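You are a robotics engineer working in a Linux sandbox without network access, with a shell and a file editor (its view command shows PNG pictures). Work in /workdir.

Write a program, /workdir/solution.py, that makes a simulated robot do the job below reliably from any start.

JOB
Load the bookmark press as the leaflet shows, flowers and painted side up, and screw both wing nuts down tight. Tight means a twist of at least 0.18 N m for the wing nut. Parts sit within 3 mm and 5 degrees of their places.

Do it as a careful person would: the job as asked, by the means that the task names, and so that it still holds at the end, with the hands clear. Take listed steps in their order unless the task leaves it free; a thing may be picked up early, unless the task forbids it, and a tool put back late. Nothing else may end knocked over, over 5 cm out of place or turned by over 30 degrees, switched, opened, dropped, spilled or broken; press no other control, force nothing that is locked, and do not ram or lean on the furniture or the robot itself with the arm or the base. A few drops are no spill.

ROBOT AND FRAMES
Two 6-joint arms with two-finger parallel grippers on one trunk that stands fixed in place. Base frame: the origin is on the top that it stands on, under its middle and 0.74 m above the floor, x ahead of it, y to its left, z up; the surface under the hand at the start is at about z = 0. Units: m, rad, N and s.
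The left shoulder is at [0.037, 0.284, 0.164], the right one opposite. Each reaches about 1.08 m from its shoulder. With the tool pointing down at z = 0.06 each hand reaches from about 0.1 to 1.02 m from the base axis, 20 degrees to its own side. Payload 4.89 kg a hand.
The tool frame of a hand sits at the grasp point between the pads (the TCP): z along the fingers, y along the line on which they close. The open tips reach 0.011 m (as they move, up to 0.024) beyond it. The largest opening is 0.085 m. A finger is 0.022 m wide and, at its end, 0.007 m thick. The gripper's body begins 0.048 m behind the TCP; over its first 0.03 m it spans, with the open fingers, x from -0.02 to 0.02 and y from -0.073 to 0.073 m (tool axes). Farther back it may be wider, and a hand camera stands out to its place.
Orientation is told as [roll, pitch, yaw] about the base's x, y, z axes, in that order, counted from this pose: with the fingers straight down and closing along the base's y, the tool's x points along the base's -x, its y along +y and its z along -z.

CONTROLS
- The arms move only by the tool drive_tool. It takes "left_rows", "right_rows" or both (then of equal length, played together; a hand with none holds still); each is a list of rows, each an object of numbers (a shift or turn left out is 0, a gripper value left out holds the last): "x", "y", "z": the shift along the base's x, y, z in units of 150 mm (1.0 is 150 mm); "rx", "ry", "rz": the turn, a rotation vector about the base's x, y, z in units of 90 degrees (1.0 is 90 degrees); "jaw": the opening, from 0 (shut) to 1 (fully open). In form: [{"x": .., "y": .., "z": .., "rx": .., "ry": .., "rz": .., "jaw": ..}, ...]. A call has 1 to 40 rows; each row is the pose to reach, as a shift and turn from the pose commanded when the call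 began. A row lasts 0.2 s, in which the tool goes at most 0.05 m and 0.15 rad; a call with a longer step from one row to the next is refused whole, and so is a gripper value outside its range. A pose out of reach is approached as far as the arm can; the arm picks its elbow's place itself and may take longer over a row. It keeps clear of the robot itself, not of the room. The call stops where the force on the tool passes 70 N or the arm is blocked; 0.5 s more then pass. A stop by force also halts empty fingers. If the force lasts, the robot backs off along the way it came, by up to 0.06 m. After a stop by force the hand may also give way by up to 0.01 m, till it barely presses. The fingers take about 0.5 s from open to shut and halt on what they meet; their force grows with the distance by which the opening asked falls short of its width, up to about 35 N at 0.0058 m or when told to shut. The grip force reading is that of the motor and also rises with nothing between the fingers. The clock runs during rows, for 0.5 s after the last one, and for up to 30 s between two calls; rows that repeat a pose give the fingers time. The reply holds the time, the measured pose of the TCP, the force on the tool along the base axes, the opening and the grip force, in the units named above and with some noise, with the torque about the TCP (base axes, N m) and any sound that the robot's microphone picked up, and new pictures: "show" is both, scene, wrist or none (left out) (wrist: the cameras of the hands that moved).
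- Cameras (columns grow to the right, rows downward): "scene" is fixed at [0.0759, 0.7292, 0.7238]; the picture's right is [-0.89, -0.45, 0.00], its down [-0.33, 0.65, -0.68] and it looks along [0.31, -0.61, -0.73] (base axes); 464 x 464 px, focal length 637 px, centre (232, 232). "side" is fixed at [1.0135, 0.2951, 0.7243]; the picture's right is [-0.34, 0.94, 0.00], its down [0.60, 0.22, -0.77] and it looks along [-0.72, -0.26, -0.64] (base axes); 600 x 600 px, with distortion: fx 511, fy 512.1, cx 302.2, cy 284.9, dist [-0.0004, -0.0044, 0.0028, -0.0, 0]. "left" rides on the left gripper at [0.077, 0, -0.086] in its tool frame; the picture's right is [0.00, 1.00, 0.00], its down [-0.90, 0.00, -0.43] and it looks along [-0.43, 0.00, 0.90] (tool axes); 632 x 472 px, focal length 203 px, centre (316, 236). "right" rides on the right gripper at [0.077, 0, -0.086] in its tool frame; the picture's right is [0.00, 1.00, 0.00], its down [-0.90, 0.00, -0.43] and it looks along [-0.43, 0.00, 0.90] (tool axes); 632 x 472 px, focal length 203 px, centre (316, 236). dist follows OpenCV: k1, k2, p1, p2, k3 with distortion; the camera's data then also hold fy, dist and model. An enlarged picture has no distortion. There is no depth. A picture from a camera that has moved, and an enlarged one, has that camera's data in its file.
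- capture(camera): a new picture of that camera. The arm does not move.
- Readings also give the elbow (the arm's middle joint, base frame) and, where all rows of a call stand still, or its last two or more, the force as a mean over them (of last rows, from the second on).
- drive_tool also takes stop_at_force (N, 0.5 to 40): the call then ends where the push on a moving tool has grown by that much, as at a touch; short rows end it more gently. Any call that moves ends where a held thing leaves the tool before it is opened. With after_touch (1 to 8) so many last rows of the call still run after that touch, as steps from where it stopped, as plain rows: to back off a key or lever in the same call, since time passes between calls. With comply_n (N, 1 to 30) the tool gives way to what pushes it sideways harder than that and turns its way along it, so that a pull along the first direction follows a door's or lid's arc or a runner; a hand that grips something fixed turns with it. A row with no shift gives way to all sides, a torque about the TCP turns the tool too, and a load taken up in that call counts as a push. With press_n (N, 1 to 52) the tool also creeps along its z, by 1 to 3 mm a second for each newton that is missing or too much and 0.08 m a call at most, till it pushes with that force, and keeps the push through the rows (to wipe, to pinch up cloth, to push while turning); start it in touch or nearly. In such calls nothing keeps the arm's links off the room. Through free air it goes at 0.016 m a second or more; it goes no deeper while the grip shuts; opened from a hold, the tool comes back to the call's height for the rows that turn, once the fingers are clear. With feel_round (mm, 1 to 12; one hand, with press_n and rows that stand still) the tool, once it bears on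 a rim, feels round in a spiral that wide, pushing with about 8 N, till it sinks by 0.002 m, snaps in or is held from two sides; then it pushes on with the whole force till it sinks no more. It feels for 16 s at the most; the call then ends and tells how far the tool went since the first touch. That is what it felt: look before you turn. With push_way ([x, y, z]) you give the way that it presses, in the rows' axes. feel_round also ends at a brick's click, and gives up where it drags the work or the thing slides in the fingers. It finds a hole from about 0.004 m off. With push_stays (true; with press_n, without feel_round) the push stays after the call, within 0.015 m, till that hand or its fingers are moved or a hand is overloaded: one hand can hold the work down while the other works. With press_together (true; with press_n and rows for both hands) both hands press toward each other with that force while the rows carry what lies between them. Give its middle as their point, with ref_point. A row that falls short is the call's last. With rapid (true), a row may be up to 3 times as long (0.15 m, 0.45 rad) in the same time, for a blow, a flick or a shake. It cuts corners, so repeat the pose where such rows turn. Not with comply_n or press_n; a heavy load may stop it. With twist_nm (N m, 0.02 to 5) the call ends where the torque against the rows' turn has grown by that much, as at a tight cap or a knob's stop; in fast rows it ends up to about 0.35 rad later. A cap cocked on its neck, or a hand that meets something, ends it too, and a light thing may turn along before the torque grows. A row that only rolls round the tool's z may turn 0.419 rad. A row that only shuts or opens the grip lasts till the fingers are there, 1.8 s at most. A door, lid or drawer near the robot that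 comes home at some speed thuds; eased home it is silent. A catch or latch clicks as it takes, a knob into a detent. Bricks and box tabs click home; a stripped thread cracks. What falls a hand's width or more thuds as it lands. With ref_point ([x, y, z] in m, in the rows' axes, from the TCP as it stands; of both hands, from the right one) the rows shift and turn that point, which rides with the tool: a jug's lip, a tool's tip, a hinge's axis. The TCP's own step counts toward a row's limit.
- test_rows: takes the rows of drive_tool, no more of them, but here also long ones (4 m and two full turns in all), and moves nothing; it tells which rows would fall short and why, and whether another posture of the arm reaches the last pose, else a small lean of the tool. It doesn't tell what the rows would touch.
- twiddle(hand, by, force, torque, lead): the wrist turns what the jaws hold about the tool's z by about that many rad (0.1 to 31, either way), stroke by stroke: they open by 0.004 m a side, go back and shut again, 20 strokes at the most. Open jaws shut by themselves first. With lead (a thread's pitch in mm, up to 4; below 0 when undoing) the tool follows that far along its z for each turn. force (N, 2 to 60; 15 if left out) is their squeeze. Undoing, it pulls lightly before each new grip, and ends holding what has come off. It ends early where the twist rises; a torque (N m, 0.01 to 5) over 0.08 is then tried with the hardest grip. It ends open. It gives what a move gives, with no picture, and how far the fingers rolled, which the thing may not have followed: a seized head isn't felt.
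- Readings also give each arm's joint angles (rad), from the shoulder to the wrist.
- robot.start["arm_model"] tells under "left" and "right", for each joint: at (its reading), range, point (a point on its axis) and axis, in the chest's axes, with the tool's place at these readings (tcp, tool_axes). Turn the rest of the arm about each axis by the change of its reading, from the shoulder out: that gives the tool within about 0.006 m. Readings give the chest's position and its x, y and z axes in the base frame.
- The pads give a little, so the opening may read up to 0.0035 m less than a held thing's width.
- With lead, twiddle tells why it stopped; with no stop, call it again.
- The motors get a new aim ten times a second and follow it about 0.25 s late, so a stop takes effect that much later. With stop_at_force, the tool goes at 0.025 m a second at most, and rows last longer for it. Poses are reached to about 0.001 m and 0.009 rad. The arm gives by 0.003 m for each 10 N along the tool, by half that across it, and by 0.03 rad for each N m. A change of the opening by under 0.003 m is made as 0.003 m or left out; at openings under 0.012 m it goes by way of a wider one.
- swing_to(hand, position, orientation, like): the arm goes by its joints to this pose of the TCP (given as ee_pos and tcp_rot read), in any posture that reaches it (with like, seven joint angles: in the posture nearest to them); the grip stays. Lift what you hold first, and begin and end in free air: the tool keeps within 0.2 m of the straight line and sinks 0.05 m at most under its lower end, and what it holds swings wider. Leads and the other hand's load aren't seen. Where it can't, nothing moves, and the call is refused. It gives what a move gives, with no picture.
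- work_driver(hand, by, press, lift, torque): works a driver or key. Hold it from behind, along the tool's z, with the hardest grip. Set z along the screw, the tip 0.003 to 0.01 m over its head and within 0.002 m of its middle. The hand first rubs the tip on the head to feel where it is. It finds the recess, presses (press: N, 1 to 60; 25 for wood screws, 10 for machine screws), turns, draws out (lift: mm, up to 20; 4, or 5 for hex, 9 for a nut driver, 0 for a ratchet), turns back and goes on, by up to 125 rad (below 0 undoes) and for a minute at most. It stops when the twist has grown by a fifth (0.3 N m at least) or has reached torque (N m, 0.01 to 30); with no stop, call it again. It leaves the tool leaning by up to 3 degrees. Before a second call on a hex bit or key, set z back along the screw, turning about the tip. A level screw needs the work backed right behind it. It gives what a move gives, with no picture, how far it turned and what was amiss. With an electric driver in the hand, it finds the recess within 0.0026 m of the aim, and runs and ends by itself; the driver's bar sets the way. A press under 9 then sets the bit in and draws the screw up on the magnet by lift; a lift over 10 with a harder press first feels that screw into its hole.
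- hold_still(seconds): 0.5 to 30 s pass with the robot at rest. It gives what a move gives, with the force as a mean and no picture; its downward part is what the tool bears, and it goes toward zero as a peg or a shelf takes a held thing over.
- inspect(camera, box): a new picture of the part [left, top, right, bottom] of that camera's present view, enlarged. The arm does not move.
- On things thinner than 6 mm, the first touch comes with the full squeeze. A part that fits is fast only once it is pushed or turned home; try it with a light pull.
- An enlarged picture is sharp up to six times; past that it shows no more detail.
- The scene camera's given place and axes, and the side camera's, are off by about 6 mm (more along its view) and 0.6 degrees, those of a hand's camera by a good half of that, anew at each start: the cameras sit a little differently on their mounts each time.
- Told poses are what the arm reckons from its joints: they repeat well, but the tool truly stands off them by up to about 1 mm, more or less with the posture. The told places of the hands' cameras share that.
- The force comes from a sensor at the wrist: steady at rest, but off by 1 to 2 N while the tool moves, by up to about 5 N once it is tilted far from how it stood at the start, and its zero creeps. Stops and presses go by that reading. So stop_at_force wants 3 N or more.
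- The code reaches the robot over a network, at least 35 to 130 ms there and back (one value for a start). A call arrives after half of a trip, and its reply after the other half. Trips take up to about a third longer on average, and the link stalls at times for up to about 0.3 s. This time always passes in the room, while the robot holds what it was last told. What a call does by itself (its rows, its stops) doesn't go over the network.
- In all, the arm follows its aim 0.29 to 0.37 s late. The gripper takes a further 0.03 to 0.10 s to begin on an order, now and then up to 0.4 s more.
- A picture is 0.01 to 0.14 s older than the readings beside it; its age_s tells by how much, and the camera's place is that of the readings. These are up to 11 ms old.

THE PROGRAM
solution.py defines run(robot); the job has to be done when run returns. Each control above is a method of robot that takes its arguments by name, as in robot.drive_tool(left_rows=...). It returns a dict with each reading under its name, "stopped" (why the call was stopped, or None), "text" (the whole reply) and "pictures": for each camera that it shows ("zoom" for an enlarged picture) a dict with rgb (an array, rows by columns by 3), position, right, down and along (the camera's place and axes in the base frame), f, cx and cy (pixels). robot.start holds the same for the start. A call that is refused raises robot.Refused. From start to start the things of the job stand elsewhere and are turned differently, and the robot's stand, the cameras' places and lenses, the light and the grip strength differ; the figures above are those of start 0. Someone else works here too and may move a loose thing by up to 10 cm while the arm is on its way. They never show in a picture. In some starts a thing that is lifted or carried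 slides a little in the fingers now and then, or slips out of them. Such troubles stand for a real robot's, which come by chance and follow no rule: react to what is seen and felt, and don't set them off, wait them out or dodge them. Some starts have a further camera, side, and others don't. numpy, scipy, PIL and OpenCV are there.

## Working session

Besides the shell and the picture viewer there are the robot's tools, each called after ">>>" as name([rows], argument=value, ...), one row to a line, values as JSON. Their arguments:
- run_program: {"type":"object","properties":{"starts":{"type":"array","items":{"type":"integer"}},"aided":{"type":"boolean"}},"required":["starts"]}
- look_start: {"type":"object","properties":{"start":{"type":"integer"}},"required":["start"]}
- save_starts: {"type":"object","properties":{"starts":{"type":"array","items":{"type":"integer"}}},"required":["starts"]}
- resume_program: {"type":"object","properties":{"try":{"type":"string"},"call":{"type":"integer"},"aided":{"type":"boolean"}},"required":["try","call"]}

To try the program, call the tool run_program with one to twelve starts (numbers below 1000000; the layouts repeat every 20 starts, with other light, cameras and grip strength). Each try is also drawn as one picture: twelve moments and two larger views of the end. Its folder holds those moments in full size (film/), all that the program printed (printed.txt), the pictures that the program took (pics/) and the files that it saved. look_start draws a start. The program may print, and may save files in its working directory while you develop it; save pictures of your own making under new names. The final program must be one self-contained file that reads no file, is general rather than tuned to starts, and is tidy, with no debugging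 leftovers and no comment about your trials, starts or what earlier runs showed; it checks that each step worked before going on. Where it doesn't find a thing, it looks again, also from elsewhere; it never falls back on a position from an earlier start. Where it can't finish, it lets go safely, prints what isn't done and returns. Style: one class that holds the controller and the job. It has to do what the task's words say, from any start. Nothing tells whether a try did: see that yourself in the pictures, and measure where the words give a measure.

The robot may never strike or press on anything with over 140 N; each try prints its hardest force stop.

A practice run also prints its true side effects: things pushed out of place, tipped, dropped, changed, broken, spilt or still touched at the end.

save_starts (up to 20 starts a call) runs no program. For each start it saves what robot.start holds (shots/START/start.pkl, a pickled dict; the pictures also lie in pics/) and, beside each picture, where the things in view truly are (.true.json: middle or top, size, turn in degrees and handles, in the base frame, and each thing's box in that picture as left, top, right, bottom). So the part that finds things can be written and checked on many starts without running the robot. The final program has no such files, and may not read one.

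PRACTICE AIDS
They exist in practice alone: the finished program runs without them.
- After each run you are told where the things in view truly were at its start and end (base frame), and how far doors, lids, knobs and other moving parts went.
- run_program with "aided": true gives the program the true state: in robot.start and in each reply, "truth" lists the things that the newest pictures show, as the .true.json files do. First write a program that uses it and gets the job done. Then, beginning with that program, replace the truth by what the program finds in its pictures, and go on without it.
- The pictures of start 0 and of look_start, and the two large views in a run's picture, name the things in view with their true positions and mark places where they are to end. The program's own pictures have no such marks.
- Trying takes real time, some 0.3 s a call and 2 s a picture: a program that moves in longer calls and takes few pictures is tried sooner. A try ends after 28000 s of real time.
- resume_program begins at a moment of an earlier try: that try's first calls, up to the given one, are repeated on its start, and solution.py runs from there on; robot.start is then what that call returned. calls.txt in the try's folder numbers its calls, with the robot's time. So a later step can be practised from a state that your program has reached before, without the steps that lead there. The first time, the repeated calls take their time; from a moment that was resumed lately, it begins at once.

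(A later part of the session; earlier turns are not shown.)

```bash
cd /workdir && wc -l core.py dev.py && sed -n 1,520p core.py
```

```text
 1413 core.py
   86 dev.py
 1499 total
"""Load the bookmark press in the leaflet's order and screw both wing nuts tight.

Poses are 4 x 4 matrices in the base frame. Things are found by matching the edges of their
shapes to the pictures of the hand cameras, which are calibrated on the sheets first.
"""
import contextlib
import functools
import itertools

import cv2
import numpy as np
from numpy.linalg import inv, norm
from scipy.optimize import least_squares
from scipy.spatial.transform import Rotation

DEG = np.pi / 180
UP = np.array([0.0, 0.0, 1.0])
DOWN = np.diag([-1.0, 1.0, -1.0])
SIDE = {"left": 1, "right": -1}

# The layers from the base up, as the leaflet shows them.
ORDER = ("card", "pansy blotter", "card", "daisy blotter", "card", "painted board")
THICKNESS = {"base": 0.020, "card": 0.004, "pansy blotter": 0.005, "daisy blotter": 0.005, "painted board": 0.012}
# Colours as (log red/green, log blue/green), counted from the table's wood.
TINT = {"base": (0.17, -0.19), "card": (0.055, -0.06), "pansy blotter": (-0.115, 0.16), "daisy blotter": (0.04, 0.26),
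        "painted board": (-0.68, 0.22), "steel": (-0.13, 0.22), "leaflet": (-0.09, 0.14)}

BOARD_TOP, RAIL_TOP = 0.009, 0.019
SHEET_WIDTH = 0.056
BOLT_X, BOLT_TOP, THREAD_PITCH = 0.078, 0.063, 0.001
NUT_SPAN, NUT_HEIGHT = 0.032, 0.018
WING_MM = [(4.5, 1.3), (12.2, 4.8), (12.9, 5.8), (16, 14.4), (15.9, 15.7), (15.1, 17.2), (13.8, 18), (9.3, 18),
           (8.2, 17.4), (7.5, 16.2), (4.5, 5.6)]
TWIST = 0.34       # N m, well over the 0.18 that counts as tight
HOLD_DOWN = 25     # N on the nut, so that the loose press does not turn along
TRAVEL_Z = 0.12
SLACK = 0.008      # how much wider than a part the fingers open for it
ARM_GIVE = (0.00015, 0.00015, 0.0003)   # m per N, with the fingers down

# Where the left hand looks from (x, y, z, yaw in degrees); the right hand mirrors it.
OVERVIEW = ((0.39, 0.15, 0.24, 0), (0.37, 0.33, 0.22, 0), (0.34, 0.26, 0.22, 110), (0.34, 0.26, 0.22, -110))
CLOSE_VIEWS = ((0.36, 0.27, 0.13, -110), (0.41, 0.24, 0.13, 0), (0.36, 0.27, 0.13, 110))
# How a sheet may lie: the height of its middle, and its slope along and across in degrees.
LEANS = ((0.016, 0, 22), (0.032, 0, 18), (0.018, 8, 0), (0.038, 17, 0), (0.02, 0, 38), (0.035, 0, 38), (0.025, 10, 18),
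         (0.025, 10, -18), (0.045, 28, 0), (0.025, 0, 54), (0.05, 0, 54), (0.028, 0, 70), (0.058, 0, 35))
LIES = [(z, 0, 0) for z in (0.025, 0.005, 0.045, 0.068)]
LIES += [(z, sign * along, sign * across) for z, along, across in LEANS for sign in (-1, 1)]
# How a nut may lie: the slope of its bore and its roll about it, in degrees. The first is upright.
NUT_ATTITUDES = [(0, 0), (180, 0), *itertools.product((30, 55, 72, 90, 115, 135, 155), (0, -19, 19, -40, 40))]
# How far a fit may move a sheet (x, y, z, and about them) that lies at a known height, about so, or anyhow.
FLAT = (0.01, 0.01, 1e-5, 1e-4, 1e-4, 0.05)
STEADY = (0.01, 0.01, 0.004, 0.02, 0.03, 0.05)
LOOSE = (0.01, 0.01, 0.01, 0.2, 0.1, 0.05)


# ---------------------------------------------------------------- poses

def rot(vector):
    return cv2.Rodrigues(np.asarray(vector, float))[0]


def unrot(matrix):
    return Rotation.from_matrix(matrix).as_rotvec()


def wrap(angle):
    return (angle + np.pi) % (2 * np.pi) - np.pi


def frame(place=(0, 0, 0), axes=np.eye(3)):
    pose = np.eye(4)
    pose[:3, :3], pose[:3, 3] = axes, place
    return pose


def level(x, y, z, yaw=0.0):
    return frame([x, y, z], rot(UP * yaw))


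def tool_at(place, yaw=0.0, pitch=0.0, bank=0.0):
    """A pose with the fingers down; a positive pitch leans the hand so that its camera rises."""
    return frame(place, rot(UP * yaw) @ rot([bank, 0, 0]) @ rot([0, pitch, 0]) @ DOWN)


def apply(pose, points):
    return np.asarray(points, float) @ pose[:3, :3].T + pose[:3, 3]


def shifted(pose, by):
    return frame(pose[:3, 3] + by, pose[:3, :3])


def heading(pose):
    return np.arctan2(pose[1, 0], pose[0, 0])


def tilt(pose):
    return np.arccos(np.clip(pose[2, 2], -1, 1))


def gap(a, b):
    """Distance and angle between two poses."""
    return norm(a[:3, 3] - b[:3, 3]), norm(unrot(a[:3, :3] @ b[:3, :3].T))


def lean_and_yaw(tool):
    back = -tool[:3, 2]
    lean = np.cross(UP, back) * np.arctan2(norm(back[:2]), back[2]) / max(norm(back[:2]), 1e-12)
    return lean, heading(rot(-lean) @ tool[:3, :3] @ DOWN)


def between(start, goal, step, long_way=False):
    """Tool poses, one for each row, from start to goal."""
    (lean, yaw), (goal_lean, goal_yaw) = lean_and_yaw(start), lean_and_yaw(goal)
    turn, shift = wrap(goal_yaw - yaw), goal[:3, 3] - start[:3, 3]
    turn -= long_way * 2 * np.pi * np.sign(turn)
    count = int(max(norm(shift) / step, (abs(turn) + norm(goal_lean - lean)) / 0.14)) + 1
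    return [frame(start[:3, 3] + shift * t, rot(lean + (goal_lean - lean) * t) @ rot(UP * (yaw + turn * t)) @ DOWN)
            for t in np.arange(1, count + 1) / count]


# ---------------------------------------------------------------- shapes

def box(x0, x1, y0, y1):
    return np.array([[x0, y0], [x1, y0], [x1, y1], [x0, y1]])


def grid(xs, ys):
    return np.array([[x, y, 0] for x in xs for y in ys])


def circle(radius, x=0.0, corners=16):
    angles = np.arange(corners) * 2 * np.pi / corners
    return np.c_[x + radius * np.cos(angles), radius * np.sin(angles)]


def prism(polygon, low, high, spacing=None, place=np.eye(4), rims=(-1, 1)):
    """A convex prism as bounding planes and edge samples (point, tangent, both face normals, smoothness).

    With no height it is the rim of a hole; with no spacing it only hides things.
    """
    corner = np.c_[polygon, np.zeros(len(polygon))]
    side = np.roll(corner, -1, 0) - corner
    tangent = side / norm(side, axis=1, keepdims=True)
    normal = np.cross(tangent, UP)
    planes = np.r_[np.c_[normal, -np.sum(normal * corner, 1)], [[0, 0, 1, -high], [0, 0, -1, low]]] @ inv(place)

    def fractions(length):
        count = max(1, round(length / spacing))
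        return (np.arange(count) + 0.5) / count

    samples = []
    for i in range(len(corner) if spacing else 0):
        for rim in rims:
            start, wall = corner[i] + UP * (high if rim > 0 else low), normal[i] if high > low else UP * rim
            samples += [[start + t * side[i], tangent[i], wall, UP * rim, 0 * UP] for t in fractions(norm(side[i]))]
        if high > low:
            smooth = UP * (normal[i - 1] @ normal[i] > 0.3)
            samples += [[corner[i] + UP * (low + t * (high - low)), UP, normal[i - 1], normal[i], smooth]
                        for t in fractions(high - low)]
    edges = np.array(samples, float).reshape(-1, 5, 3)
    edges[:, :4] = edges[:, :4] @ place[:3, :3].T
    edges[:, 0] += place[:3, 3]
    return {"solids": [planes] if high > low else [], "edges": edges}


def join(*parts):
    return {"solids": [solid for part in parts for solid in part["solids"]],
            "edges": np.concatenate([part["edges"] for part in parts])}


def solids_at(shape, pose):
    return [solid @ inv(pose) for solid in shape["solids"]]


def sheet_shape(kind):
    """A sheet; the origin is the middle of its top."""
    holes = [prism(circle(0.0036, x), 0, 0, 0.005, rims=[1]) for x in (-BOLT_X, BOLT_X)]
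    return join(prism(box(-0.0949, 0.0949, -0.0279, 0.0279), -THICKNESS[kind], 0, 0.005), *holes)


def press_shape(top):
    """The base with its bolts and a stack that ends at this height; the origin is the middle of that top."""
    bottom = THICKNESS["base"] - top
    parts = [prism(circle(0.003, x, 8), 0, BOLT_TOP - top, 0.005, rims=[1]) for x in (-BOLT_X, BOLT_X)]
    parts += [prism(box(-0.0949, 0.0949, -0.0279, 0.0279), bottom, 0, 0.005)] if bottom < 0 else []
    return join(prism(box(-0.0998, 0.0998, -0.0348, 0.0348), -top, bottom - 0.0006, 0.005), *parts)


def rest_board_shape():
    """A board with two rails for three sheets; the origin is on the table, under the middle sheet."""
    rails = [prism(box(x - 0.004, x + 0.004, -0.12, 0.12), BOARD_TOP, RAIL_TOP, 0.01) for x in (-0.0525, 0.0525)]
    return join(prism(box(-0.173, 0.107, -0.12, 0.12), 0, BOARD_TOP, 0.01), *rails)


def bolt_shape(length):
    """The free end of a bolt; the origin is the middle of its top."""
    return join(prism(circle(0.003), -length, -0.0008, 0.002, rims=[1]),
                prism(circle(0.0022), -0.0008, 0, 0.002, rims=[1]))


def nut_shape():
    """A wing nut about its middle: x from wing tip to wing tip, z from the boss to the wings."""
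    wing, foot = np.array(WING_MM) / 1000 - [0, NUT_HEIGHT / 2], 0.0001 - NUT_HEIGHT / 2
    wings = [prism(wing, -0.0012, 0.0012, 0.0016, frame(axes=rot(UP * yaw) @ rot([np.pi / 2, 0, 0])))
             for yaw in (0, np.pi)]
    bore = [prism(circle(0.0035), z, z, 0.002, rims=[rim]) for z, rim in ((foot, -1), (-0.001, 1))]
    return join(prism(circle(0.0068, corners=24), foot, -0.001, 0.0016), *wings, *bore)


def finger_reach(opening):
    """How far the finger tips stand beyond the TCP."""
    return np.sqrt(0.05715 ** 2 - (opening / 2 - 0.0054) ** 2) - 0.0329


def finger_corners(opening):
    return np.array([[x, y * opening / 2, finger_reach(opening)] for x in (-0.011, 0.011) for y in (-1, 1)])


def gripper_shape(opening, spacing=None):
    tip, half = finger_reach(opening), opening / 2
    parts = [prism(box(-0.04, 0.04, -0.045, 0.045), -0.15, -0.064, spacing)]
    for mirror in (level(0, 0, 0), level(0, 0, 0, np.pi)):
        parts += [prism(box(-0.012, 0.012, half, half + 0.009), tip - 0.04, tip + 0.001, spacing, mirror),
                  prism(box(-0.012, 0.012, half + 0.005, half + 0.016), tip - 0.04, tip - 0.008, spacing, mirror),
                  prism(box(-0.02, 0.02, min(half, 0.01 + opening / 5), half + 0.03), -0.09, tip - 0.04, spacing, mirror)]
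    return join(*parts)


@functools.cache
def gripper_points(opening):
    """Points on the gripper's edges and on the ends of its fingers."""
    ends = grid(np.linspace(-0.012, 0.012, 7), np.outer((-1, 1), opening / 2 + np.array([0, 0.0045, 0.009])).ravel())
    return np.r_[gripper_shape(opening, 0.006)["edges"][:, 0] - 0.001 * UP, ends + finger_reach(opening) * UP]


def room(points, solids):
    """About the least distance from points to solids; below zero if they cut in."""
    return min((points @ solid[:, :3].T + solid[:, 3]).max(1).min() for solid in solids)


def lift_over(points, solids):
    """How far points have to rise to be above solids that stand on the table."""
    roofs = [solid[solid[:, 2] > -0.01] for solid in solids]
    return max((-(points @ roof[:, :3].T + roof[:, 3]) / np.maximum(roof[:, 2], 1e-6)).min(1).max() for roof in roofs)


def hidden(eye, points, solids):
    """Which points have a solid between them and the eye."""
    covered = np.zeros(len(points), bool)
    for solid in solids:
        a, b = points @ solid[:, :3].T + solid[:, 3] + 1e-4, solid[:, :3] @ eye + solid[:, 3] + 1e-4
        crossing = a / (a - b + 1e-15)
        enter = np.where((a > 0) & (b <= 0), crossing, 0).max(1)
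        leave = np.where((a <= 0) & (b > 0), crossing, 1).min(1)
        covered |= (enter < leave) & ~((a > 0) & (b > 0)).any(1)
    return covered


def outline(shape, pose, eye):
    """The points and tangents of the edges that a shape turns to the eye."""
    edges, eye = shape["edges"], apply(inv(pose), eye)
    one, other = (np.sum(edges[:, k] * (eye - edges[:, 0]), 1) > 0 for k in (2, 3))
    edges = edges[np.where(edges[:, 4, 2] > 0, one ^ other, one | other)]
    edges = edges[~hidden(eye, edges[:, 0], shape["solids"])]
    return apply(pose, edges[:, 0]), edges[:, 1] @ pose[:3, :3].T


# ---------------------------------------------------------------- pictures

def told_pose(picture):
    axes = np.column_stack([picture[key] for key in ("right", "down", "along")])
    return frame(picture["position"], Rotation.from_matrix(axes).as_matrix())


def project(view, points):
    seen = apply(inv(view["camera"]), points)
    return view["centre"] + view["f"] * seen[..., :2] / np.maximum(seen[..., 2:], 1e-4)


def in_sight(view, points):
    pixels = project(view, points)
    inside = np.all((pixels > 2) & (pixels < np.array(view["image"].shape[1::-1]) - 3), 1)
    return inside & ~hidden(view["camera"][:3, 3], points, view["solids"])


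def sample(image, pixels):
    return cv2.remap(image, pixels.astype(np.float32), None, cv2.INTER_LINEAR, borderMode=cv2.BORDER_REPLICATE)


def chroma(colours):
    logs = np.log(colours + 4)
    return logs[..., ::2] - logs[..., 1:2]


def top_view(view, middle, half, cell):
    """The picture redrawn on a level square (columns along x, rows along y), where it is valid, and its points."""
    steps = np.arange(-half, half + cell / 2, cell)
    points = np.stack(np.broadcast_arrays(middle[0] + steps[None], middle[1] + steps[:, None], middle[2]), -1)
    blur = int(cell * view["f"] / norm(view["camera"][:3, 3] - middle)) | 1
    image = sample(cv2.blur(view["image"], (blur, blur)), project(view, points))
    coarse = points[::3, ::3]
    valid = in_sight(view, coarse.reshape(-1, 3)).reshape(coarse.shape[:2]).astype(np.uint8)
    valid = cv2.resize(valid, image.shape[1::-1], interpolation=cv2.INTER_NEAREST)
    return image, cv2.erode(valid, np.ones((3, 3))) > 0, points


def search(view, shape, guesses, radius, cell):
    """Slide guessed poses, all at one place, over the picture; yield the best matches first."""
    middle, eye = guesses[0][:3, 3], view["camera"][:3, 3]
    span, rim = int(radius / cell), int(1.15 * norm(shape["edges"][:, 0], axis=1).max() / cell) + 8
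    image, valid, _ = top_view(view, middle, (span + rim) * cell, cell)
    image = np.log(cv2.GaussianBlur(image, (0, 0), 0.7) + 12)
    dx, dy = (cv2.Sobel(image, cv2.CV_32F, *order, scale=1 / 8) for order in ((1, 0), (0, 1)))
    slope = [norm(dx * float(np.cos(a)) + dy * float(np.sin(a)), axis=2) for a in np.arange(8) * np.pi / 8]
    contrast = [(slope[k] - slope[k - 4]) / (slope[k] + slope[k - 4] + 0.04) for k in range(8)]
    contrast = [np.where(valid, cv2.dilate(c, np.ones((2, 2))), np.float32(0.1)) for c in contrast]

    def cells(points):
        return (eye + (points - eye) * (middle[2] - eye[2]) / (points[:, 2:] - eye[2]) - middle)[:, :2] / cell

    matches, size = [], 2 * span + 1
    for guess in guesses:
        points, tangents = outline(shape, guess, eye)
        along = cells(points + 1e-4 * tangents) - cells(points)
        ways = np.round(np.arctan2(along[:, 0], -along[:, 1]) * 8 / np.pi).astype(int) % 8
        total = np.zeros((size, size), np.float32)
        for (i, j), way in zip(np.clip(np.round(cells(points) + 0.5).astype(int) + rim, 0, 2 * rim), ways):
            total += contrast[way][j:j + size, i:i + size]
        peaks = (total == cv2.dilate(total, np.ones((9, 9)))) & (total > max(0.2 * len(points), 0.5 * total.max()))
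        matches += [(total[j, i] / len(points), shifted(guess, [(i - span) * cell, (j - span) * cell, 0]))
                    for j, i in zip(*np.nonzero(peaks))]
    given = []
    for _, pose in sorted(matches, key=lambda match: -match[0])[:400]:
        if all(norm(pose[:3, 3] - old[:3, 3]) > 6 * cell or np.sum(pose[:3, :3] * old[:3, :3]) < 2.9 for old in given):
            given.append(pose)
            yield pose


def edge_offsets(view, points, tangents, reach):
    """For each edge point: how far off the picture's edge lies, its strength, in which direction, within what reach."""
    pixels = project(view, points)
    along = project(view, points + 1e-4 * tangents) - pixels
    along /= norm(along, axis=1, keepdims=True) + 1e-12
    across = along[:, ::-1] * [-1, 1]
    way = np.stack([np.sum((project(view, points + 1e-4 * axis) - pixels) * across, 1) for axis in np.eye(3)], 1) / 1e-4
    scale = norm(way, axis=1) + 1e-9
    limit = np.maximum(reach * scale, 1.2)[:, None]
    steps = np.arange(-np.ceil(limit.max()) - 1.5, np.ceil(limit.max()) + 1.6, 0.5)
    profile = sum(sample(view["image"], (pixels + k * along)[:, None] + steps[:, None] * across[:, None])
                  for k in (-1, 0, 1)) / 3
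    slope, steps = norm(profile[:, 2:] - profile[:, :-2], axis=2), steps[2:-2]
    before, here, after = slope[:, :-2], slope[:, 1:-1], slope[:, 2:]
    strength = here / (here + 0.025 * (profile.mean((1, 2))[:, None] + 40))
    strength *= (here >= before) & (here > after) & (np.abs(steps) <= limit)
    best = np.arange(len(points)), (strength ** 2 * np.exp(-(steps / limit) ** 2)).argmax(1)
    fraction = 0.25 * (after - before)[best] / ((2 * here - before - after)[best] + 1e-9)
    offset = steps[best[1]] + np.clip(fraction, -0.25, 0.25)
    return offset / scale, strength[best], way / scale[:, None], limit[:, 0] / scale


def fit(views, shape, guess, freedom, reach=0.003):
    """Pull a shape onto the pictures' edges, moving about as much as freedom allows in its own six axes.

    Returns the pose and how well the edges bear it out, from 0 to 1.
    """
    pose, prior = guess, np.kron(np.eye(2), guess[:3, :3].T) / np.array(freedom)[:, None]
    for reach in np.geomspace(reach, 0.0004, 7):
        rows = [prior]
        wanted = [prior @ np.r_[guess[:3, 3] - pose[:3, 3], unrot(guess[:3, :3] @ pose[:3, :3].T)]]
        support, share = [], 0
        for view in views:
            points, tangents = outline(shape, pose, view["camera"][:3, 3])
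            seen = in_sight(view, points)
            if seen.sum() < 8:
                continue
            offset, strength, way, limit = edge_offsets(view, points[seen], tangents[seen], reach)
            weight = strength / np.hypot(limit, 3 * offset)
            rows.append(np.c_[way, np.cross(points[seen] - pose[:3, 3], way)] * weight[:, None])
            wanted.append(offset * weight)
            support.append(strength * np.exp(-(1.5 * offset / limit) ** 2))
            share = max(share, seen.mean())
        if not support:
            return guess, 0.0
        change = np.linalg.lstsq(np.vstack(rows), np.concatenate(wanted), rcond=None)[0]
        pose = frame(pose[:3, 3] + change[:3], rot(change[3:]) @ pose[:3, :3])
    return pose, np.concatenate(support).mean() * min(1, share / 0.4)


def distinct(sheets):
    """Of (pose, support) pairs, the best one for each sheet."""
    kept = []
    for pose, support in sorted(sheets, key=lambda sheet: -sheet[1]):
        if all(np.any(np.abs(apply(inv(old), pose[:3, 3]))[:2] > (0.15, 0.04)) for old, _ in kept):
            kept.append((pose, support))
    return kept


class BookmarkPress:
    """Drives both arms through the job. A step that did not work raises RuntimeError and is tried anew."""

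    def __init__(self, robot):
        self.robot, self.now = robot, robot.start
        self.arms = robot.start["arm_model"]
        self.shapes = {kind: sheet_shape(kind) for kind in ORDER}
        self.shapes.update({"press": press_shape(THICKNESS["base"]), "rest board": rest_board_shape()})
        self.nut = nut_shape()
        self.mount = {hand: inv(self.pose(hand)) @ told_pose(robot.start["pictures"][hand]) for hand in SIDE}
        self.wood = {}            # the table's colour in each camera
        self.leaflet = None       # the middle of its foot
        self.stand = []           # the solid that the leaflet and its stand fill
        self.middle = 0.0         # y of the table's middle
        self.press = None
        self.places = {}          # kind: where the loose sheets of that kind were seen
        self.boards = {}          # hand: the pose of the rest board on its side
        self.stack = ["base"]
        self.nuts = []            # the ends of the press (-1, 1) whose bolts bear a nut
        self.tight = set()
        self.active = "left"
        self.free_rails = []      # poses on the rails that sheets have been taken from
        self.load = {}            # hand: the width of what it holds, its pose in the tool's frame and where it may rest
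        self.misses = 0           # how many pinches on the nut in work have failed in a row
        self.last_place = None    # where the part in work was last seen, put or lost

    # ------------------------------------------------------------ readings and the arms' geometry

    def call(self, control, **arguments):
        try:
            reply = getattr(self.robot, control)(**arguments)
        except self.robot.Refused as refusal:
            raise RuntimeError(f"{control} was refused: {refusal}") from refusal
        if "left_ee_pos" in reply:
            self.now = reply
        return reply

    def pose(self, hand):
        return frame(self.now[hand + "_ee_pos"], Rotation.from_euler("xyz", self.now[hand + "_tcp_rot"]).as_matrix() @ DOWN)

    def opening(self, hand):
        return float(np.clip(self.now[hand + "_grip_width"], 0, 0.085))

    def stack_top(self):
        return sum(THICKNESS[kind] for kind in self.stack)

    def forward(self, hand, angles):
        """The tool's pose and each joint's point and axis at these angles."""
        arm, link = self.arms[hand], frame(self.now["chest position"], np.transpose(self.now["chest axes"]))
        points, axes = [], []
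        for point, axis, angle in zip(np.array(arm["point"]), np.array(arm["axis"]), angles - arm["at"]):
            points.append(apply(link, point))
            axes.append(link[:3, :3] @ axis)
            turn = rot(axis * angle)
            link = link @ frame(point - turn @ point, turn)
        return link @ frame(arm["tcp"], np.transpose(arm["tool_axes"])), np.array(points), np.array(axes)

    def joints_for(self, hand, angles, goal):
        """The angles near these that put the tool at the goal, or None."""
        low, high = np.transpose(self.arms[hand]["range"])
        for _ in range(20):
            tool, points, axes = self.forward(hand, angles)
            miss = np.r_[goal[:3, 3] - tool[:3, 3], unrot(goal[:3, :3] @ tool[:3, :3].T)]
            if norm(miss) < 1e-3:
                return angles if np.all((angles > low + 0.02) & (angles < high - 0.02) | (low == high)) else None
            jacobian = np.vstack([np.cross(axes, tool[:3, 3] - points).T, axes.T])
            change = jacobian.T @ np.linalg.solve(jacobian @ jacobian.T + 1e-5 * np.eye(6), miss)
            angles = angles + change * min(1, 0.3 / np.abs(change).max())
        return None

    def clearance(self, hand, angles, opening):
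        """The least room between the arm, as a set of balls, and the table, its sides, the leaflet and the press."""
        tool, points, _ = self.forward(hand, angles)
        half = opening / 2
        fingers = [[0, s * (half + 0.005), z, radius] for s in (-1, 1) for z, radius in ((0.005, 0.009), (-0.02, 0.013))]
        body = [[0, s * y, z, 0.02] for s in (-1, 1) for y, z in ((half + 0.008, -0.045), (half / 2 + 0.032, -0.07))]
        body += [[0, 0, z, 0.038] for z in (-0.095, -0.125, -0.16, -0.2)] + [[0, 0, -0.242, 0.058], [0.072, 0, -0.1, 0.03]]
        balls = np.array(fingers + body)
        centres = np.r_[apply(tool, balls[:, :3]), np.linspace(points[3], points[4], 5), points[5:6]]
        radii = np.r_[balls[:, 3], [0.06] * 6]
        gaps = [(centres[:, 2] - radii)[len(fingers):] - RAIL_TOP, 0.65 - radii - np.abs(centres[:, 1] - self.middle)]
        gaps += [(centres @ solid[:, :3].T + solid[:, 3]).max(1) - radii for solid in self.stand]
        if self.press is not None:
            solid = solids_at(prism(box(-0.1, 0.1, -0.035, 0.035), 0, self.stack_top() + 0.012), self.press)[0]
            gaps.append(((centres @ solid[:, :3].T + solid[:, 3]).max(1) - radii)[len(fingers):])
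        return np.concatenate(gaps).min()

    # ------------------------------------------------------------ moving

    def route(self, hand, goals, opening=None, step=0.04):
        """Row poses through the goals that keep within the joints' ranges and off the room, or None."""
        opening = self.opening(hand) if opening is None else opening
        for long_way in (False, True):
            angles, path = np.array(self.now[hand + "_joint angles"]), [self.pose(hand)]
            least = min(0, self.clearance(hand, angles, opening) - 0.001)
            for goal in goals:
                high = min(path[-1][2, 3], goal[2, 3]) > TRAVEL_Z - 0.015
                legs = between(path[-1], goal, step, long_way and high and gap(path[-1], goal)[1] > 0.3)
                long_way = long_way and len(legs) < 22
                path += legs
            for pose in path[1:]:
                angles = self.joints_for(hand, angles, pose)
                if angles is None or self.clearance(hand, angles, opening) < least:
                    break
            else:
                return path[1:]
        return None

    @staticmethod
    def rows(start, path):
        rows, last = [], np.zeros(3)
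        for pose in path:
            turn = unrot(pose[:3, :3] @ start[:3, :3].T)
            last = turn if norm(turn - last) < np.pi else turn * (1 - 2 * np.pi / norm(turn))
            move = np.r_[(pose[:3, 3] - start[:3, 3]) / 0.15, last / (np.pi / 2)]
            rows.append(dict(zip(("x", "y", "z", "rx", "ry", "rz"), move.tolist())))
        return rows

    def from_base(self, place):
        """The level vector from the nearer arm's base to a place."""
        return min(((place - arm["point"][0]) * [1, 1, 0] for arm in self.arms.values()), key=norm)
```

```bash
cd /workdir && sed -n 520,960p core.py
```

```text
    def plan(self, hand, goal, *further, opening=None):
        """A path over the things on the table to the goal, from which the further poses can be reached, or None."""
        def thinned(poses, count):
            return poses[::-1][::len(poses) // count + 1][::-1]

        start, outward = self.pose(hand), self.from_base(goal[:3, 3])
        rise, above = (shifted(pose, UP * max(0, TRAVEL_Z - pose[2, 3])) for pose in (start, goal))
        hub = tool_at([0.36, 0.18 * SIDE[hand], 0.25])
        margin = [shifted(pose, -0.005 * outward / norm(outward)) for pose in (above, goal)]
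        for goals in ([rise, above, goal], [rise, hub, above, goal]):
            path = self.route(hand, goals + list(further), opening)
            if path:
                end = 1 + next(i for i, pose in enumerate(path) if max(gap(pose, goal)) < 1e-6)
                rows = self.rows(start, thinned(path[:end], 26) + margin + thinned(path[end:], 12))
                if not any("short" in key for key in self.call("test_rows", **{hand + "_rows": rows})):
                    return path[:end]
        return None

    def follow(self, hand, path, **options):
        """Drive along a path; True if the call was stopped."""
        start, path = self.pose(hand), path + path[-1:]
        for i in range(0, len(path), 40):
            if self.call("drive_tool", **{hand + "_rows": self.rows(start, path[i:i + 40])}, **options)["stopped"]:
                return True
            start = path[i:i + 40][-1]
        distance, angle = gap(self.pose(hand), path[-1])
        if distance > 0.008 or angle > 0.05:
            raise RuntimeError(f"the {hand} hand fell short of its goal")
        return False

    def go(self, hand, path):
        if path is None:
            raise RuntimeError(f"the {hand} hand has no clear way")
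        if self.follow(hand, path):
            raise RuntimeError(self.now["stopped"])

    def travel(self, hand, goal):
        self.go(hand, self.plan(hand, goal))

    def move(self, hand, goal):
        self.go(hand, self.route(hand, [goal]))

    def rise(self, hand, height):
        self.move(hand, shifted(self.pose(hand), UP * max(0, height - self.pose(hand)[2, 3])))

    def settle(self, hand, goal):
        """Move, then take out what the joints' play leaves over."""
        for _ in range(4):
            self.move(hand, goal)
            distance, angle = gap(self.pose(hand), goal)
            if distance < 0.0003 and angle < 0.003:
                break

    def lower(self, hand, goal, gently=0.008, force=3):
        """Go straight to the goal, slowly at the end; True if a touch ended it."""
        start = self.pose(hand)
        near = shifted(goal, (start - goal)[:3, 3] * gently / max(gap(start, goal)[0], gently))
        return self.follow(hand, between(start, near, 0.004) + between(near, goal, 0.001), stop_at_force=force)

    def turn(self, hand, angle, pace, sink=0.0, **options):
        """Turn the hand about the vertical; True if the call was stopped."""
        steps = np.linspace(0, 1, int(abs(angle) / pace) + 2)[1:]
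        rows = [{"rz": float(angle * t / (np.pi / 2)), "z": float(-sink * t / 0.15)} for t in steps]
        return bool(self.call("drive_tool", **{hand + "_rows": rows}, **options)["stopped"])

    def ease_off(self, hand):
        """Give way to the force on the hand, so that it does not spring when it opens."""
        give = np.array(self.now[hand + "_ft_force"]) * ARM_GIVE
        if norm(give) > 0.0008:
            self.call("drive_tool", **{hand + "_rows": [dict(zip("xyz", (give / 0.15).tolist()))] * 2})

    def grip(self, hand, opening):
        self.call("drive_tool", **{hand + "_rows": [{"jaw": opening / 0.085}] * 2})
        return self.opening(hand)

    def park(self, hand):
        rest = tool_at([0.38, 0.33 * SIDE[hand], 0.45])
        if gap(self.pose(hand), rest)[0] > 0.02:
            self.travel(hand, rest)

    def choose(self, hand):
        """Give this hand the table."""
        self.park("right" if hand == "left" else "left")
        self.active = hand
        return hand

    def hands_for(self, place):
        return sorted(SIDE, key=lambda hand: -SIDE[hand] * place[1] - 0.1 * (hand == self.active))

    def take_hold(self, hand, part, width, opening, rests=()):
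        """Shut the fingers on a part of this width and lift it. Returns its pose in the tool's frame."""
        held = inv(self.pose(hand)) @ part
        self.grip(hand, opening)
        self.load[hand] = {"width": width, "held": held, "rests": [*rests, part]}
        self.check_grip(hand)
        self.rise(hand, TRAVEL_Z)
        self.check_grip(hand)
        return held

    def holds(self, hand):
        return hand in self.load and abs(self.opening(hand) - self.load[hand]["width"]) < 0.004

    def check_grip(self, hand):
        if not self.holds(hand):
            raise RuntimeError(f"the {hand} hand does not hold its part")

    def release(self, hand):
        """Open the fingers clear of the part, and note where it is left."""
        self.last_place = apply(self.pose(hand), self.load.pop(hand)["held"][:3, 3])
        self.grip(hand, float(np.clip(self.opening(hand) + 0.014, 0.042, 0.085)))

    def put_back(self, hand):
        """Lower the held part onto the first of its resting places that the hand can reach."""
        for rest, turn in itertools.product(self.load[hand]["rests"], (0, np.pi)):
            tool = rest @ level(0, 0, 0, turn) @ inv(self.load[hand]["held"])
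            path = self.plan(hand, shifted(tool, 0.035 * UP), tool)
            if path:
                self.go(hand, path)
                self.lower(hand, tool, 0.02)
                return
        self.lower(hand, shifted(self.pose(hand), UP * (0.02 - self.pose(hand)[2, 3])))

    def let_go(self, hand):
        """Put down what the hand still holds, open and rise."""
        with contextlib.suppress(RuntimeError):
            if self.holds(hand):
                self.put_back(hand)
        if hand in self.load:
            self.release(hand)
        elif self.opening(hand) < 0.04:
            self.ease_off(hand)
            self.grip(hand, 0.042)
        self.rise(hand, TRAVEL_Z)

    def persist(self, tries, step, *arguments):
        """Do a step; after a mishap, free the hands and do it anew."""
        for left in reversed(range(tries)):
            try:
                return step(*arguments)
            except RuntimeError:
                for hand in SIDE:
                    with contextlib.suppress(RuntimeError):
                        self.let_go(hand)
                if not left:
                    raise

    # ------------------------------------------------------------ looking

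    def view(self, hand, picture):
        image, centre = picture["rgb"].astype(np.float32), np.array([picture["cx"], picture["cy"]]) - 0.5
        f = picture["f"]
        if picture.get("dist") is not None:
            lens, ideal = (np.array([[f, 0, centre[0]], [0, fy, centre[1]], [0, 0, 1]]) for fy in (picture["fy"], f))
            image = cv2.undistort(image, lens, np.array(picture["dist"], float), None, ideal)
        tool = self.pose(hand)
        return {"hand": hand, "image": cv2.GaussianBlur(image, (0, 0), 0.6), "f": f, "centre": centre,
                "camera": tool @ self.mount[hand], "solids": solids_at(gripper_shape(self.opening(hand)), tool) + self.stand}

    def look(self, hand):
        return self.view(hand, self.call("capture", camera=hand)["pictures"][hand])

    def magnify(self, view, point, size):
        """An enlarged picture of about this size (m) round a point."""
        whole = np.array(view["image"].shape[1::-1])
        pixels = np.ptp(project(view, point + size / 2 * np.r_[np.eye(3), -np.eye(3)]), axis=0).max()
        half = whole / 2 * np.clip(pixels / whole[1], 1 / 6, 0.9)
        middle = np.clip(project(view, point), half + 1, whole - half - 1)
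        reply = self.call("inspect", camera=view["hand"], box=np.r_[middle - half, middle + half].astype(int).tolist())
        zoom = self.view(view["hand"], reply["pictures"]["zoom"])
        return dict(zoom, image=cv2.GaussianBlur(zoom["image"], (0, 0), 0.8), solids=view["solids"])

    def survey(self, hand, stations):
        self.choose(hand)
        self.grip(hand, 0.085)
        views = []
        for x, y, z, yaw in stations:
            self.travel(hand, tool_at([x, y * SIDE[hand], z], yaw * DEG * SIDE[hand]))
            views.append(self.look(hand))
        return views

    def tints(self, view, points):
        """The colours at those of the points that are in sight."""
        seen = points[in_sight(view, points)]
        if not len(seen):
            return np.zeros((0, 2))
        return chroma(sample(view["image"], project(view, seen)[None])[0]) - self.wood.get(view["hand"], 0)

    def coloured(self, view, kind, points):
        tints, tolerance = self.tints(view, points), 0.035 + 0.12 * norm(TINT[kind]) + 0.06 * (kind == "base")
        return len(tints) > len(points) / 4 and norm(np.median(tints, 0) - TINT[kind]) < tolerance

    def find_slabs(self, views, kind, guesses, radius, freedom):
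        """(pose, support) of the sheets of this kind, or the press, near the guessed poses; the clearest first."""
        shape, face, found = self.shapes[kind], self.stack[-1] if kind == "press" else kind, []
        border = grid(np.linspace(-0.088, 0.088, 23), (-0.022, 0.022))
        for view in views:
            matches = (pose for pose in search(view, shape, guesses, radius, 0.002)
                       if self.coloured(view, face, apply(pose, border)))
            for match in itertools.islice(matches, 6):
                result = fit([view], shape, match, freedom, 0.004)
                found.append(fit(views, shape, result[0], freedom, 0.004) if views[1:] and result[1] > 0.35 else result)
        return distinct([(pose, support) for pose, support in found if support > (0.4 if kind == "press" else 0.46)])

    def any_way_round(self, views, kind, middle, radius, freedom, slope=0.0, bank=0.0):
        lean = frame(axes=rot([0, slope, 0]) @ rot([bank, 0, 0]))
        return self.find_slabs(views, kind, [level(*middle, yaw * DEG) @ lean for yaw in range(-87, 91, 3)], radius, freedom)

    def look_twice(self, place):
        """Yield two views of a place, from either side of it."""
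        hand = self.choose(self.hands_for(place)[0])
        self.grip(hand, 0.085)
        y = np.clip(place[1], -0.4, 0.4)
        x = np.clip(place[0], np.interp(abs(y), (0.15, 0.3), (0.29, 0.35)), self.leaflet[0, 3] - 0.06)
        for yaw in sorted((-55 * DEG, 55 * DEG), key=lambda yaw: abs(yaw - lean_and_yaw(self.pose(hand))[1])):
            self.travel(hand, tool_at([x, y, 0.17], yaw))
            yield self.look(hand)

    def calibrate(self, hand, views, sheets):
        """Find how the camera sits, such that all its views agree on where the sheets lie."""
        marks = []
        for view, (index, (kind, pose)) in itertools.product(views, enumerate(sheets)):
            guesses = [pose @ level(0, 0, 0, yaw * DEG) for yaw in (0, -1.5, 1.5)]
            for seen, _ in self.find_slabs([view], kind, guesses, 0.02, STEADY)[:1]:
                points, tangents = outline(self.shapes[kind], seen, view["camera"][:3, 3])
                shown = in_sight(view, points)
                offset, strength, way, _ = edge_offsets(view, points[shown], tangents[shown], 0.0004)
                marks.append((view["camera"], index, apply(inv(seen), points[shown]),
                              apply(inv(view["camera"]), points[shown] + way * offset[:, None]),
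                              way @ view["camera"][:3, :3] * strength[:, None]))
        if len(marks) < 8:
            raise RuntimeError(f"the {hand} camera shows too few sheets to be calibrated")

        def unpack(values):
            return frame(values[:3], rot(values[3:6])), [
                level(pose[0, 3] + x, pose[1, 3] + y, RAIL_TOP + THICKNESS[kind], heading(pose) + yaw)
                for (kind, pose), (x, y, yaw) in zip(sheets, values[6:].reshape(-1, 3))]

        def misses(values):
            error, poses = unpack(values)
            return 1000 * np.concatenate([np.sum((apply(inv(camera @ error) @ poses[index], points) - seen) * way, 1)
                                          for camera, index, points, seen, way in marks] + [0.05 * values])

        result = least_squares(misses, np.zeros(6 + 3 * len(sheets)), loss="cauchy", f_scale=0.4, x_scale=0.001)
        if np.median(np.abs(result.fun)) > 0.35:
            raise RuntimeError(f"the {hand} camera's views do not agree")
        error, poses = unpack(result.x)
        self.mount[hand] = self.mount[hand] @ error
        for view in views:
            view["camera"] = view["camera"] @ error
        return [(kind, pose) for (kind, _), pose in zip(sheets, poses)]

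    def find_leaflet(self, views):
        """The foot of the leaflet: a long strip of paper with bare wood before and beside it."""
        cell, paper, count = 0.004, 0, 1e-3
        for view in views:
            image, valid, points = top_view(view, np.array([0.5, 0, 0]), 0.45, cell)
            tints = chroma(image) - self.wood[view["hand"]]
            paper, count = paper + valid * (tints @ TINT["leaflet"] > 0.5 * norm(TINT["leaflet"]) ** 2), count + valid
        pattern = np.zeros((125, 12), np.float32)
        pattern[10:115, :6], pattern[:, 6:], pattern[10:115, 6:] = -1, -1, 1
        match = cv2.filter2D((paper / count - 0.5).astype(np.float32), -1, pattern, borderType=cv2.BORDER_CONSTANT)
        match[np.abs(points[..., 0] - 0.5) > 0.13] = 0
        if match.max() < 0.25 * pattern.size:
            raise RuntimeError("the leaflet was not found")
        x, y, _ = points.reshape(-1, 3)[match.argmax()]
        self.leaflet = level(x - cell, y, 0)
        wedge = prism(np.array([[0, 0], [0.2, 0], [0.2, 0.27], [0.155, 0.27]]), -0.22, 0.22)
        self.stand = solids_at(wedge, self.leaflet @ frame(axes=rot([np.pi / 2, 0, 0])))
        for view in views:
            view["solids"] = view["solids"] + self.stand

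    def take_stock(self):
        """Look the table over: the leaflet, the sheets, the cameras' mounts and the press."""
        surveys = {hand: self.survey(hand, OVERVIEW + CLOSE_VIEWS) for hand in SIDE}
        overviews = [view for views in surveys.values() for view in views[:len(OVERVIEW)]]
        self.wood, self.places = {}, {kind: [] for kind in ORDER}
        for hand, views in surveys.items():
            table = grid(np.arange(0.14, 0.46, 0.01), SIDE[hand] * np.arange(-0.1, 0.45, 0.01))
            self.wood[hand] = np.median(np.vstack([self.tints(view, table) for view in views[:len(OVERVIEW)]]), 0)
        if self.leaflet is None:
            self.find_leaflet(overviews)
        for hand, views in surveys.items():
            sheets = []
            for view, kind in itertools.product(views[:2] + views[-2:-1], sorted(set(ORDER))):
                middle = 0.34, 0.3 * SIDE[hand], RAIL_TOP + THICKNESS[kind]
                for pose, support in self.any_way_round([view], kind, middle, 0.24, STEADY):
                    if support > 0.57 and all(gap(pose, old)[0] > 0.05 for _, old in sheets):
                        sheets.append((kind, pose))
            sheets = self.calibrate(hand, views, sheets)
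            guesses = [pose @ level(0, y, -pose[2, 3]) for _, pose in sheets for y in (-0.084, 0, 0.084)]
            self.boards[hand] = max((fit(views, self.shapes["rest board"], guess, FLAT) for guess in guesses),
                                    key=lambda result: result[1])[0]
            for kind, pose in sheets:
                self.places[kind].append(pose)
        self.middle = np.mean([board[1, 3] for board in self.boards.values()])
        if not self.see_press(overviews[::len(OVERVIEW)]):
            raise RuntimeError("the press was not found")

    def see_press(self, views):
        """Find the press, about where it was or farther off; False if the views do not show it."""
        place = (0.32, self.middle) if self.press is None else self.press[:2, 3]
        found = [match for radius in (0.012, 0.06, 0.2)
                 for match in self.any_way_round(views, "press", (*place, self.stack_top()), radius, FLAT)]
        for pose, _ in distinct(found)[:1]:
            yaw = 0 if self.press is None else heading(self.press)
            self.press = level(*pose[:2, 3], 0, yaw + wrap(2 * (heading(pose) - yaw)) / 2)
        return bool(found)

    def bolt(self, end):
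        return apply(self.press, [end * BOLT_X, 0, BOLT_TOP])

    def see_bolt(self, view, end):
        """The top of a bolt, from an enlarged picture; None if it is not where the press's pose puts it."""
        shape, guess = bolt_shape(min(0.02, BOLT_TOP - self.stack_top() - 0.002)), frame(self.bolt(end))
        zoom = self.magnify(view, guess[:3, 3] - 0.005 * UP, 0.04)
        starts = [guess, *itertools.islice(search(zoom, shape, [guess], 0.003, 0.0003), 2)]
        pose, support = max((fit([zoom], shape, start, (0.003, 0.003) + (1e-5,) * 4, 0.001) for start in starts),
                            key=lambda result: result[1])
        return pose[:3, 3] if support > 0.42 else None

    def hover_over_press(self, hand, station, held):
        """Go to station(), which follows the press, and find the press from there; held() gives the hand's load."""
        for height in (0, 0.1, 0, 0.18, 0):
            self.travel(hand, shifted(station(), UP * height))
            view = self.look(hand)
            load = held(view)
            aim = station()
            if self.see_press([view]) and not height and gap(aim, station())[0] < 0.012:
                return view, load
        raise RuntimeError("the press is not in sight")

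    # ------------------------------------------------------------ the sheets

    def levelled(self, views, kind, sheet, support):
        """The sheet's pose, made exactly level if it seems to lie flat on the table, on a rest board or on the rails."""
        heights = apply(sheet, grid((-0.095, 0.095), (-0.028, 0.028)))[:, 2]
        tops = np.array([0, BOARD_TOP, RAIL_TOP]) + THICKNESS[kind]
        top = tops[np.abs(tops - heights.min()).argmin()]
        if np.abs(heights - top).max() < 0.012:
            flat, flat_support = fit(views, self.shapes[kind], level(*sheet[:2, 3], top, heading(sheet)), FLAT, 0.003)
            if flat_support > support - 0.1 or np.abs(heights - top).max() < 0.0025:
                return flat
        return sheet

    def flowers_up(self, view, kind, sheet):
        tints = self.tints(view, apply(sheet, grid(np.linspace(-0.055, 0.055, 23), (-0.008, 0.008))))
        return kind == "card" or np.sum(norm(tints - TINT[kind], axis=1) > 0.3) > 0.25 * max(len(tints), 20)

    def spot_sheet(self, views, kind, place, radius):
        """The pose of the face-up sheet of this kind that is nearest to a place, however it lies, or None."""
        def possible(pose):
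            corners = apply(pose, grid((-0.088, 0.088), (-0.021, 0.021)))
            return (corners[:, 2].min() > 0 and not hidden(views[0]["camera"][:3, 3], corners, self.stand).any()
                    and any(self.flowers_up(view, kind, pose) for view in views))

        found = []
        for z, slope, bank in LIES:
            matches = self.any_way_round(views, kind, (*place[:2], z), radius, LOOSE, slope * DEG, bank * DEG)
            found = distinct(found + [match for match in matches if possible(match[0])])
            if any(support > 0.62 and norm(pose[:2, 3] - place[:2]) < 0.05 for pose, support in found):
                break
        found.sort(key=lambda sheet: norm(sheet[0][:2, 3] - place[:2]) - 0.3 * sheet[1])
        return self.levelled(views, kind, *found[0]) if found else None

    def find_sheet(self, kind):
        """The pose of the sheet in work, looked for where it was last and then all over the table."""
        around = [np.array([0.35, self.middle + y, 0]) for y in (0, 0.3, -0.3)]
        for place in around if self.last_place is None else [self.last_place] + around:
            sheet = self.spot_sheet(list(self.look_twice(place)), kind, place, 0.16)
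            if sheet is not None:
                self.last_place = sheet[:3, 3]
                return sheet
        raise RuntimeError(f"the {kind} was not found")

    def clutter(self):
        """The solids that are known to be in the way: the table, and what lies on it but for the sheet in work."""
        things = [(self.shapes["press"], shifted(self.press, UP * self.stack_top()))]
        things += [(self.shapes["rest board"], pose) for pose in self.boards.values()]
        things += [(self.shapes[kind], pose) for kind, poses in self.places.items() for pose in poses]
        return [np.array([[0, 0, 1, 0]]), *self.stand] + [solid for thing in things for solid in solids_at(*thing)]

    def pinches(self, kind, sheet):
        """Yield the pinches on a sheet's long edges that the hand has room for, those in its middle first.

        Each is the tool's pose in the sheet's frame, with the open tips level with its top, and the width to grip.
        """
        solids, bank = self.clutter(), np.arcsin(sheet[2, 1])
        slants = (0, bank) if 0.1 < abs(bank) < 0.55 else (0,)
        for along, slant, turn in itertools.product((0.008, 0.028, 0.055, 0.08), slants, (0, np.pi)):
            width = SHEET_WIDTH * np.cos(slant) + THICKNESS[kind] * abs(np.sin(slant))
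            tool = frame([along * np.cos(turn), 0, -THICKNESS[kind] / 2], rot([-slant, 0, 0]) @ rot(UP * turn) @ DOWN)
            edges = apply(inv(tool), grid([0], (-SHEET_WIDTH / 2, SHEET_WIDTH / 2)))
            tool = tool @ frame([0, 0, edges[:, 2].max() - finger_reach(width + SLACK)])
            if all(room(apply(sheet @ tool, gripper_points(width + SLACK) + depth * UP), solids) > -0.0005
                   for depth in (0.002, -0.015, -0.03, -0.045)):
                yield tool, width

    def strokes(self, kind, sheet):
        """(tool's pose, shift) of the free strokes that would move a sheet: to a pinch, or else into the open.

        A sheet that lies flat is drawn along by its face; one that leans is pushed by an end or its upper edge.
        """
        solids, lean, strokes = self.clutter()[1:], np.sign(sheet[2, 1]) * (abs(sheet[2, 1]) > 0.1), []
        face = apply(sheet, grid(np.linspace(-0.092, 0.092, 13), np.linspace(-0.025, 0.025, 5)))
        edges = (0, 180) if abs(sheet[2, 1]) > 0.72 else (0, 180, -90 * lean)
        for angle in np.array(edges if lean else range(0, 360, 30)) * DEG:
            way, tips, yaw = rot(UP * (heading(sheet) + angle))[:, 0], sheet[:3, 3], heading(sheet) + np.pi / 2
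            if lean:
                edge = [-0.095 * np.cos(angle), -0.028 * np.sin(angle) - 0.008 * lean * np.cos(angle) ** 2, 0]
                tips, yaw = apply(sheet, edge) - 0.015 * way - 0.002 * UP, heading(sheet) + angle
            tool, before = tool_at(tips + UP * finger_reach(0.012), yaw), None
            for far in np.arange(0, 0.125, 0.01):
                goal, moved = shifted(sheet, far * way), np.r_[face + UP * 0.002, apply(tool, gripper_points(0.012))]
                if room(moved + far * way, solids) < -0.001 or goal[0, 3] < min(0.21, sheet[0, 3]):
                    break
                along = next((abs(pinch[0, 3]) for pinch, _ in self.pinches(kind, goal)), None)
                if None not in (along, before):
                    strokes.append((far + 1.5 * max(along, before), tool, (far + 0.004) * way))
                elif far > 0.015:
                    spaces = [min(room(point[None] * [1, 1, 0], solids), 0.03) for point in face[::2] + far * way]
                    strokes.append((1 - np.mean(spaces), tool, (far + 0.004) * way))
                before = along
        return [stroke[1:] for stroke in sorted(strokes, key=lambda stroke: stroke[0])]

    def draw_clear(self, place, strokes, by_face=False):
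        """Move a part that the fingers cannot get at, with the first of the strokes that a hand can make."""
        for hand, (tool, shift), turn in itertools.product(self.hands_for(place), strokes[:35], (0, np.pi)):
            tool = tool @ level(0, 0, 0, turn)
            path = self.plan(self.choose(hand), shifted(tool, 0.03 * UP), tool, shifted(tool, shift), opening=0.012)
            if path:
                break
        else:
            raise RuntimeError("the part is out of reach")
        self.grip(hand, 0.012)
        self.go(hand, path)
        touched = self.lower(hand, shifted(tool, -0.004 * UP))
        if not by_face:
            self.move(hand, shifted(self.pose(hand), 0.001 * touched * UP))
            self.follow(hand, between(self.pose(hand), shifted(self.pose(hand), shift), 0.003), stop_at_force=4)
        elif touched:
```

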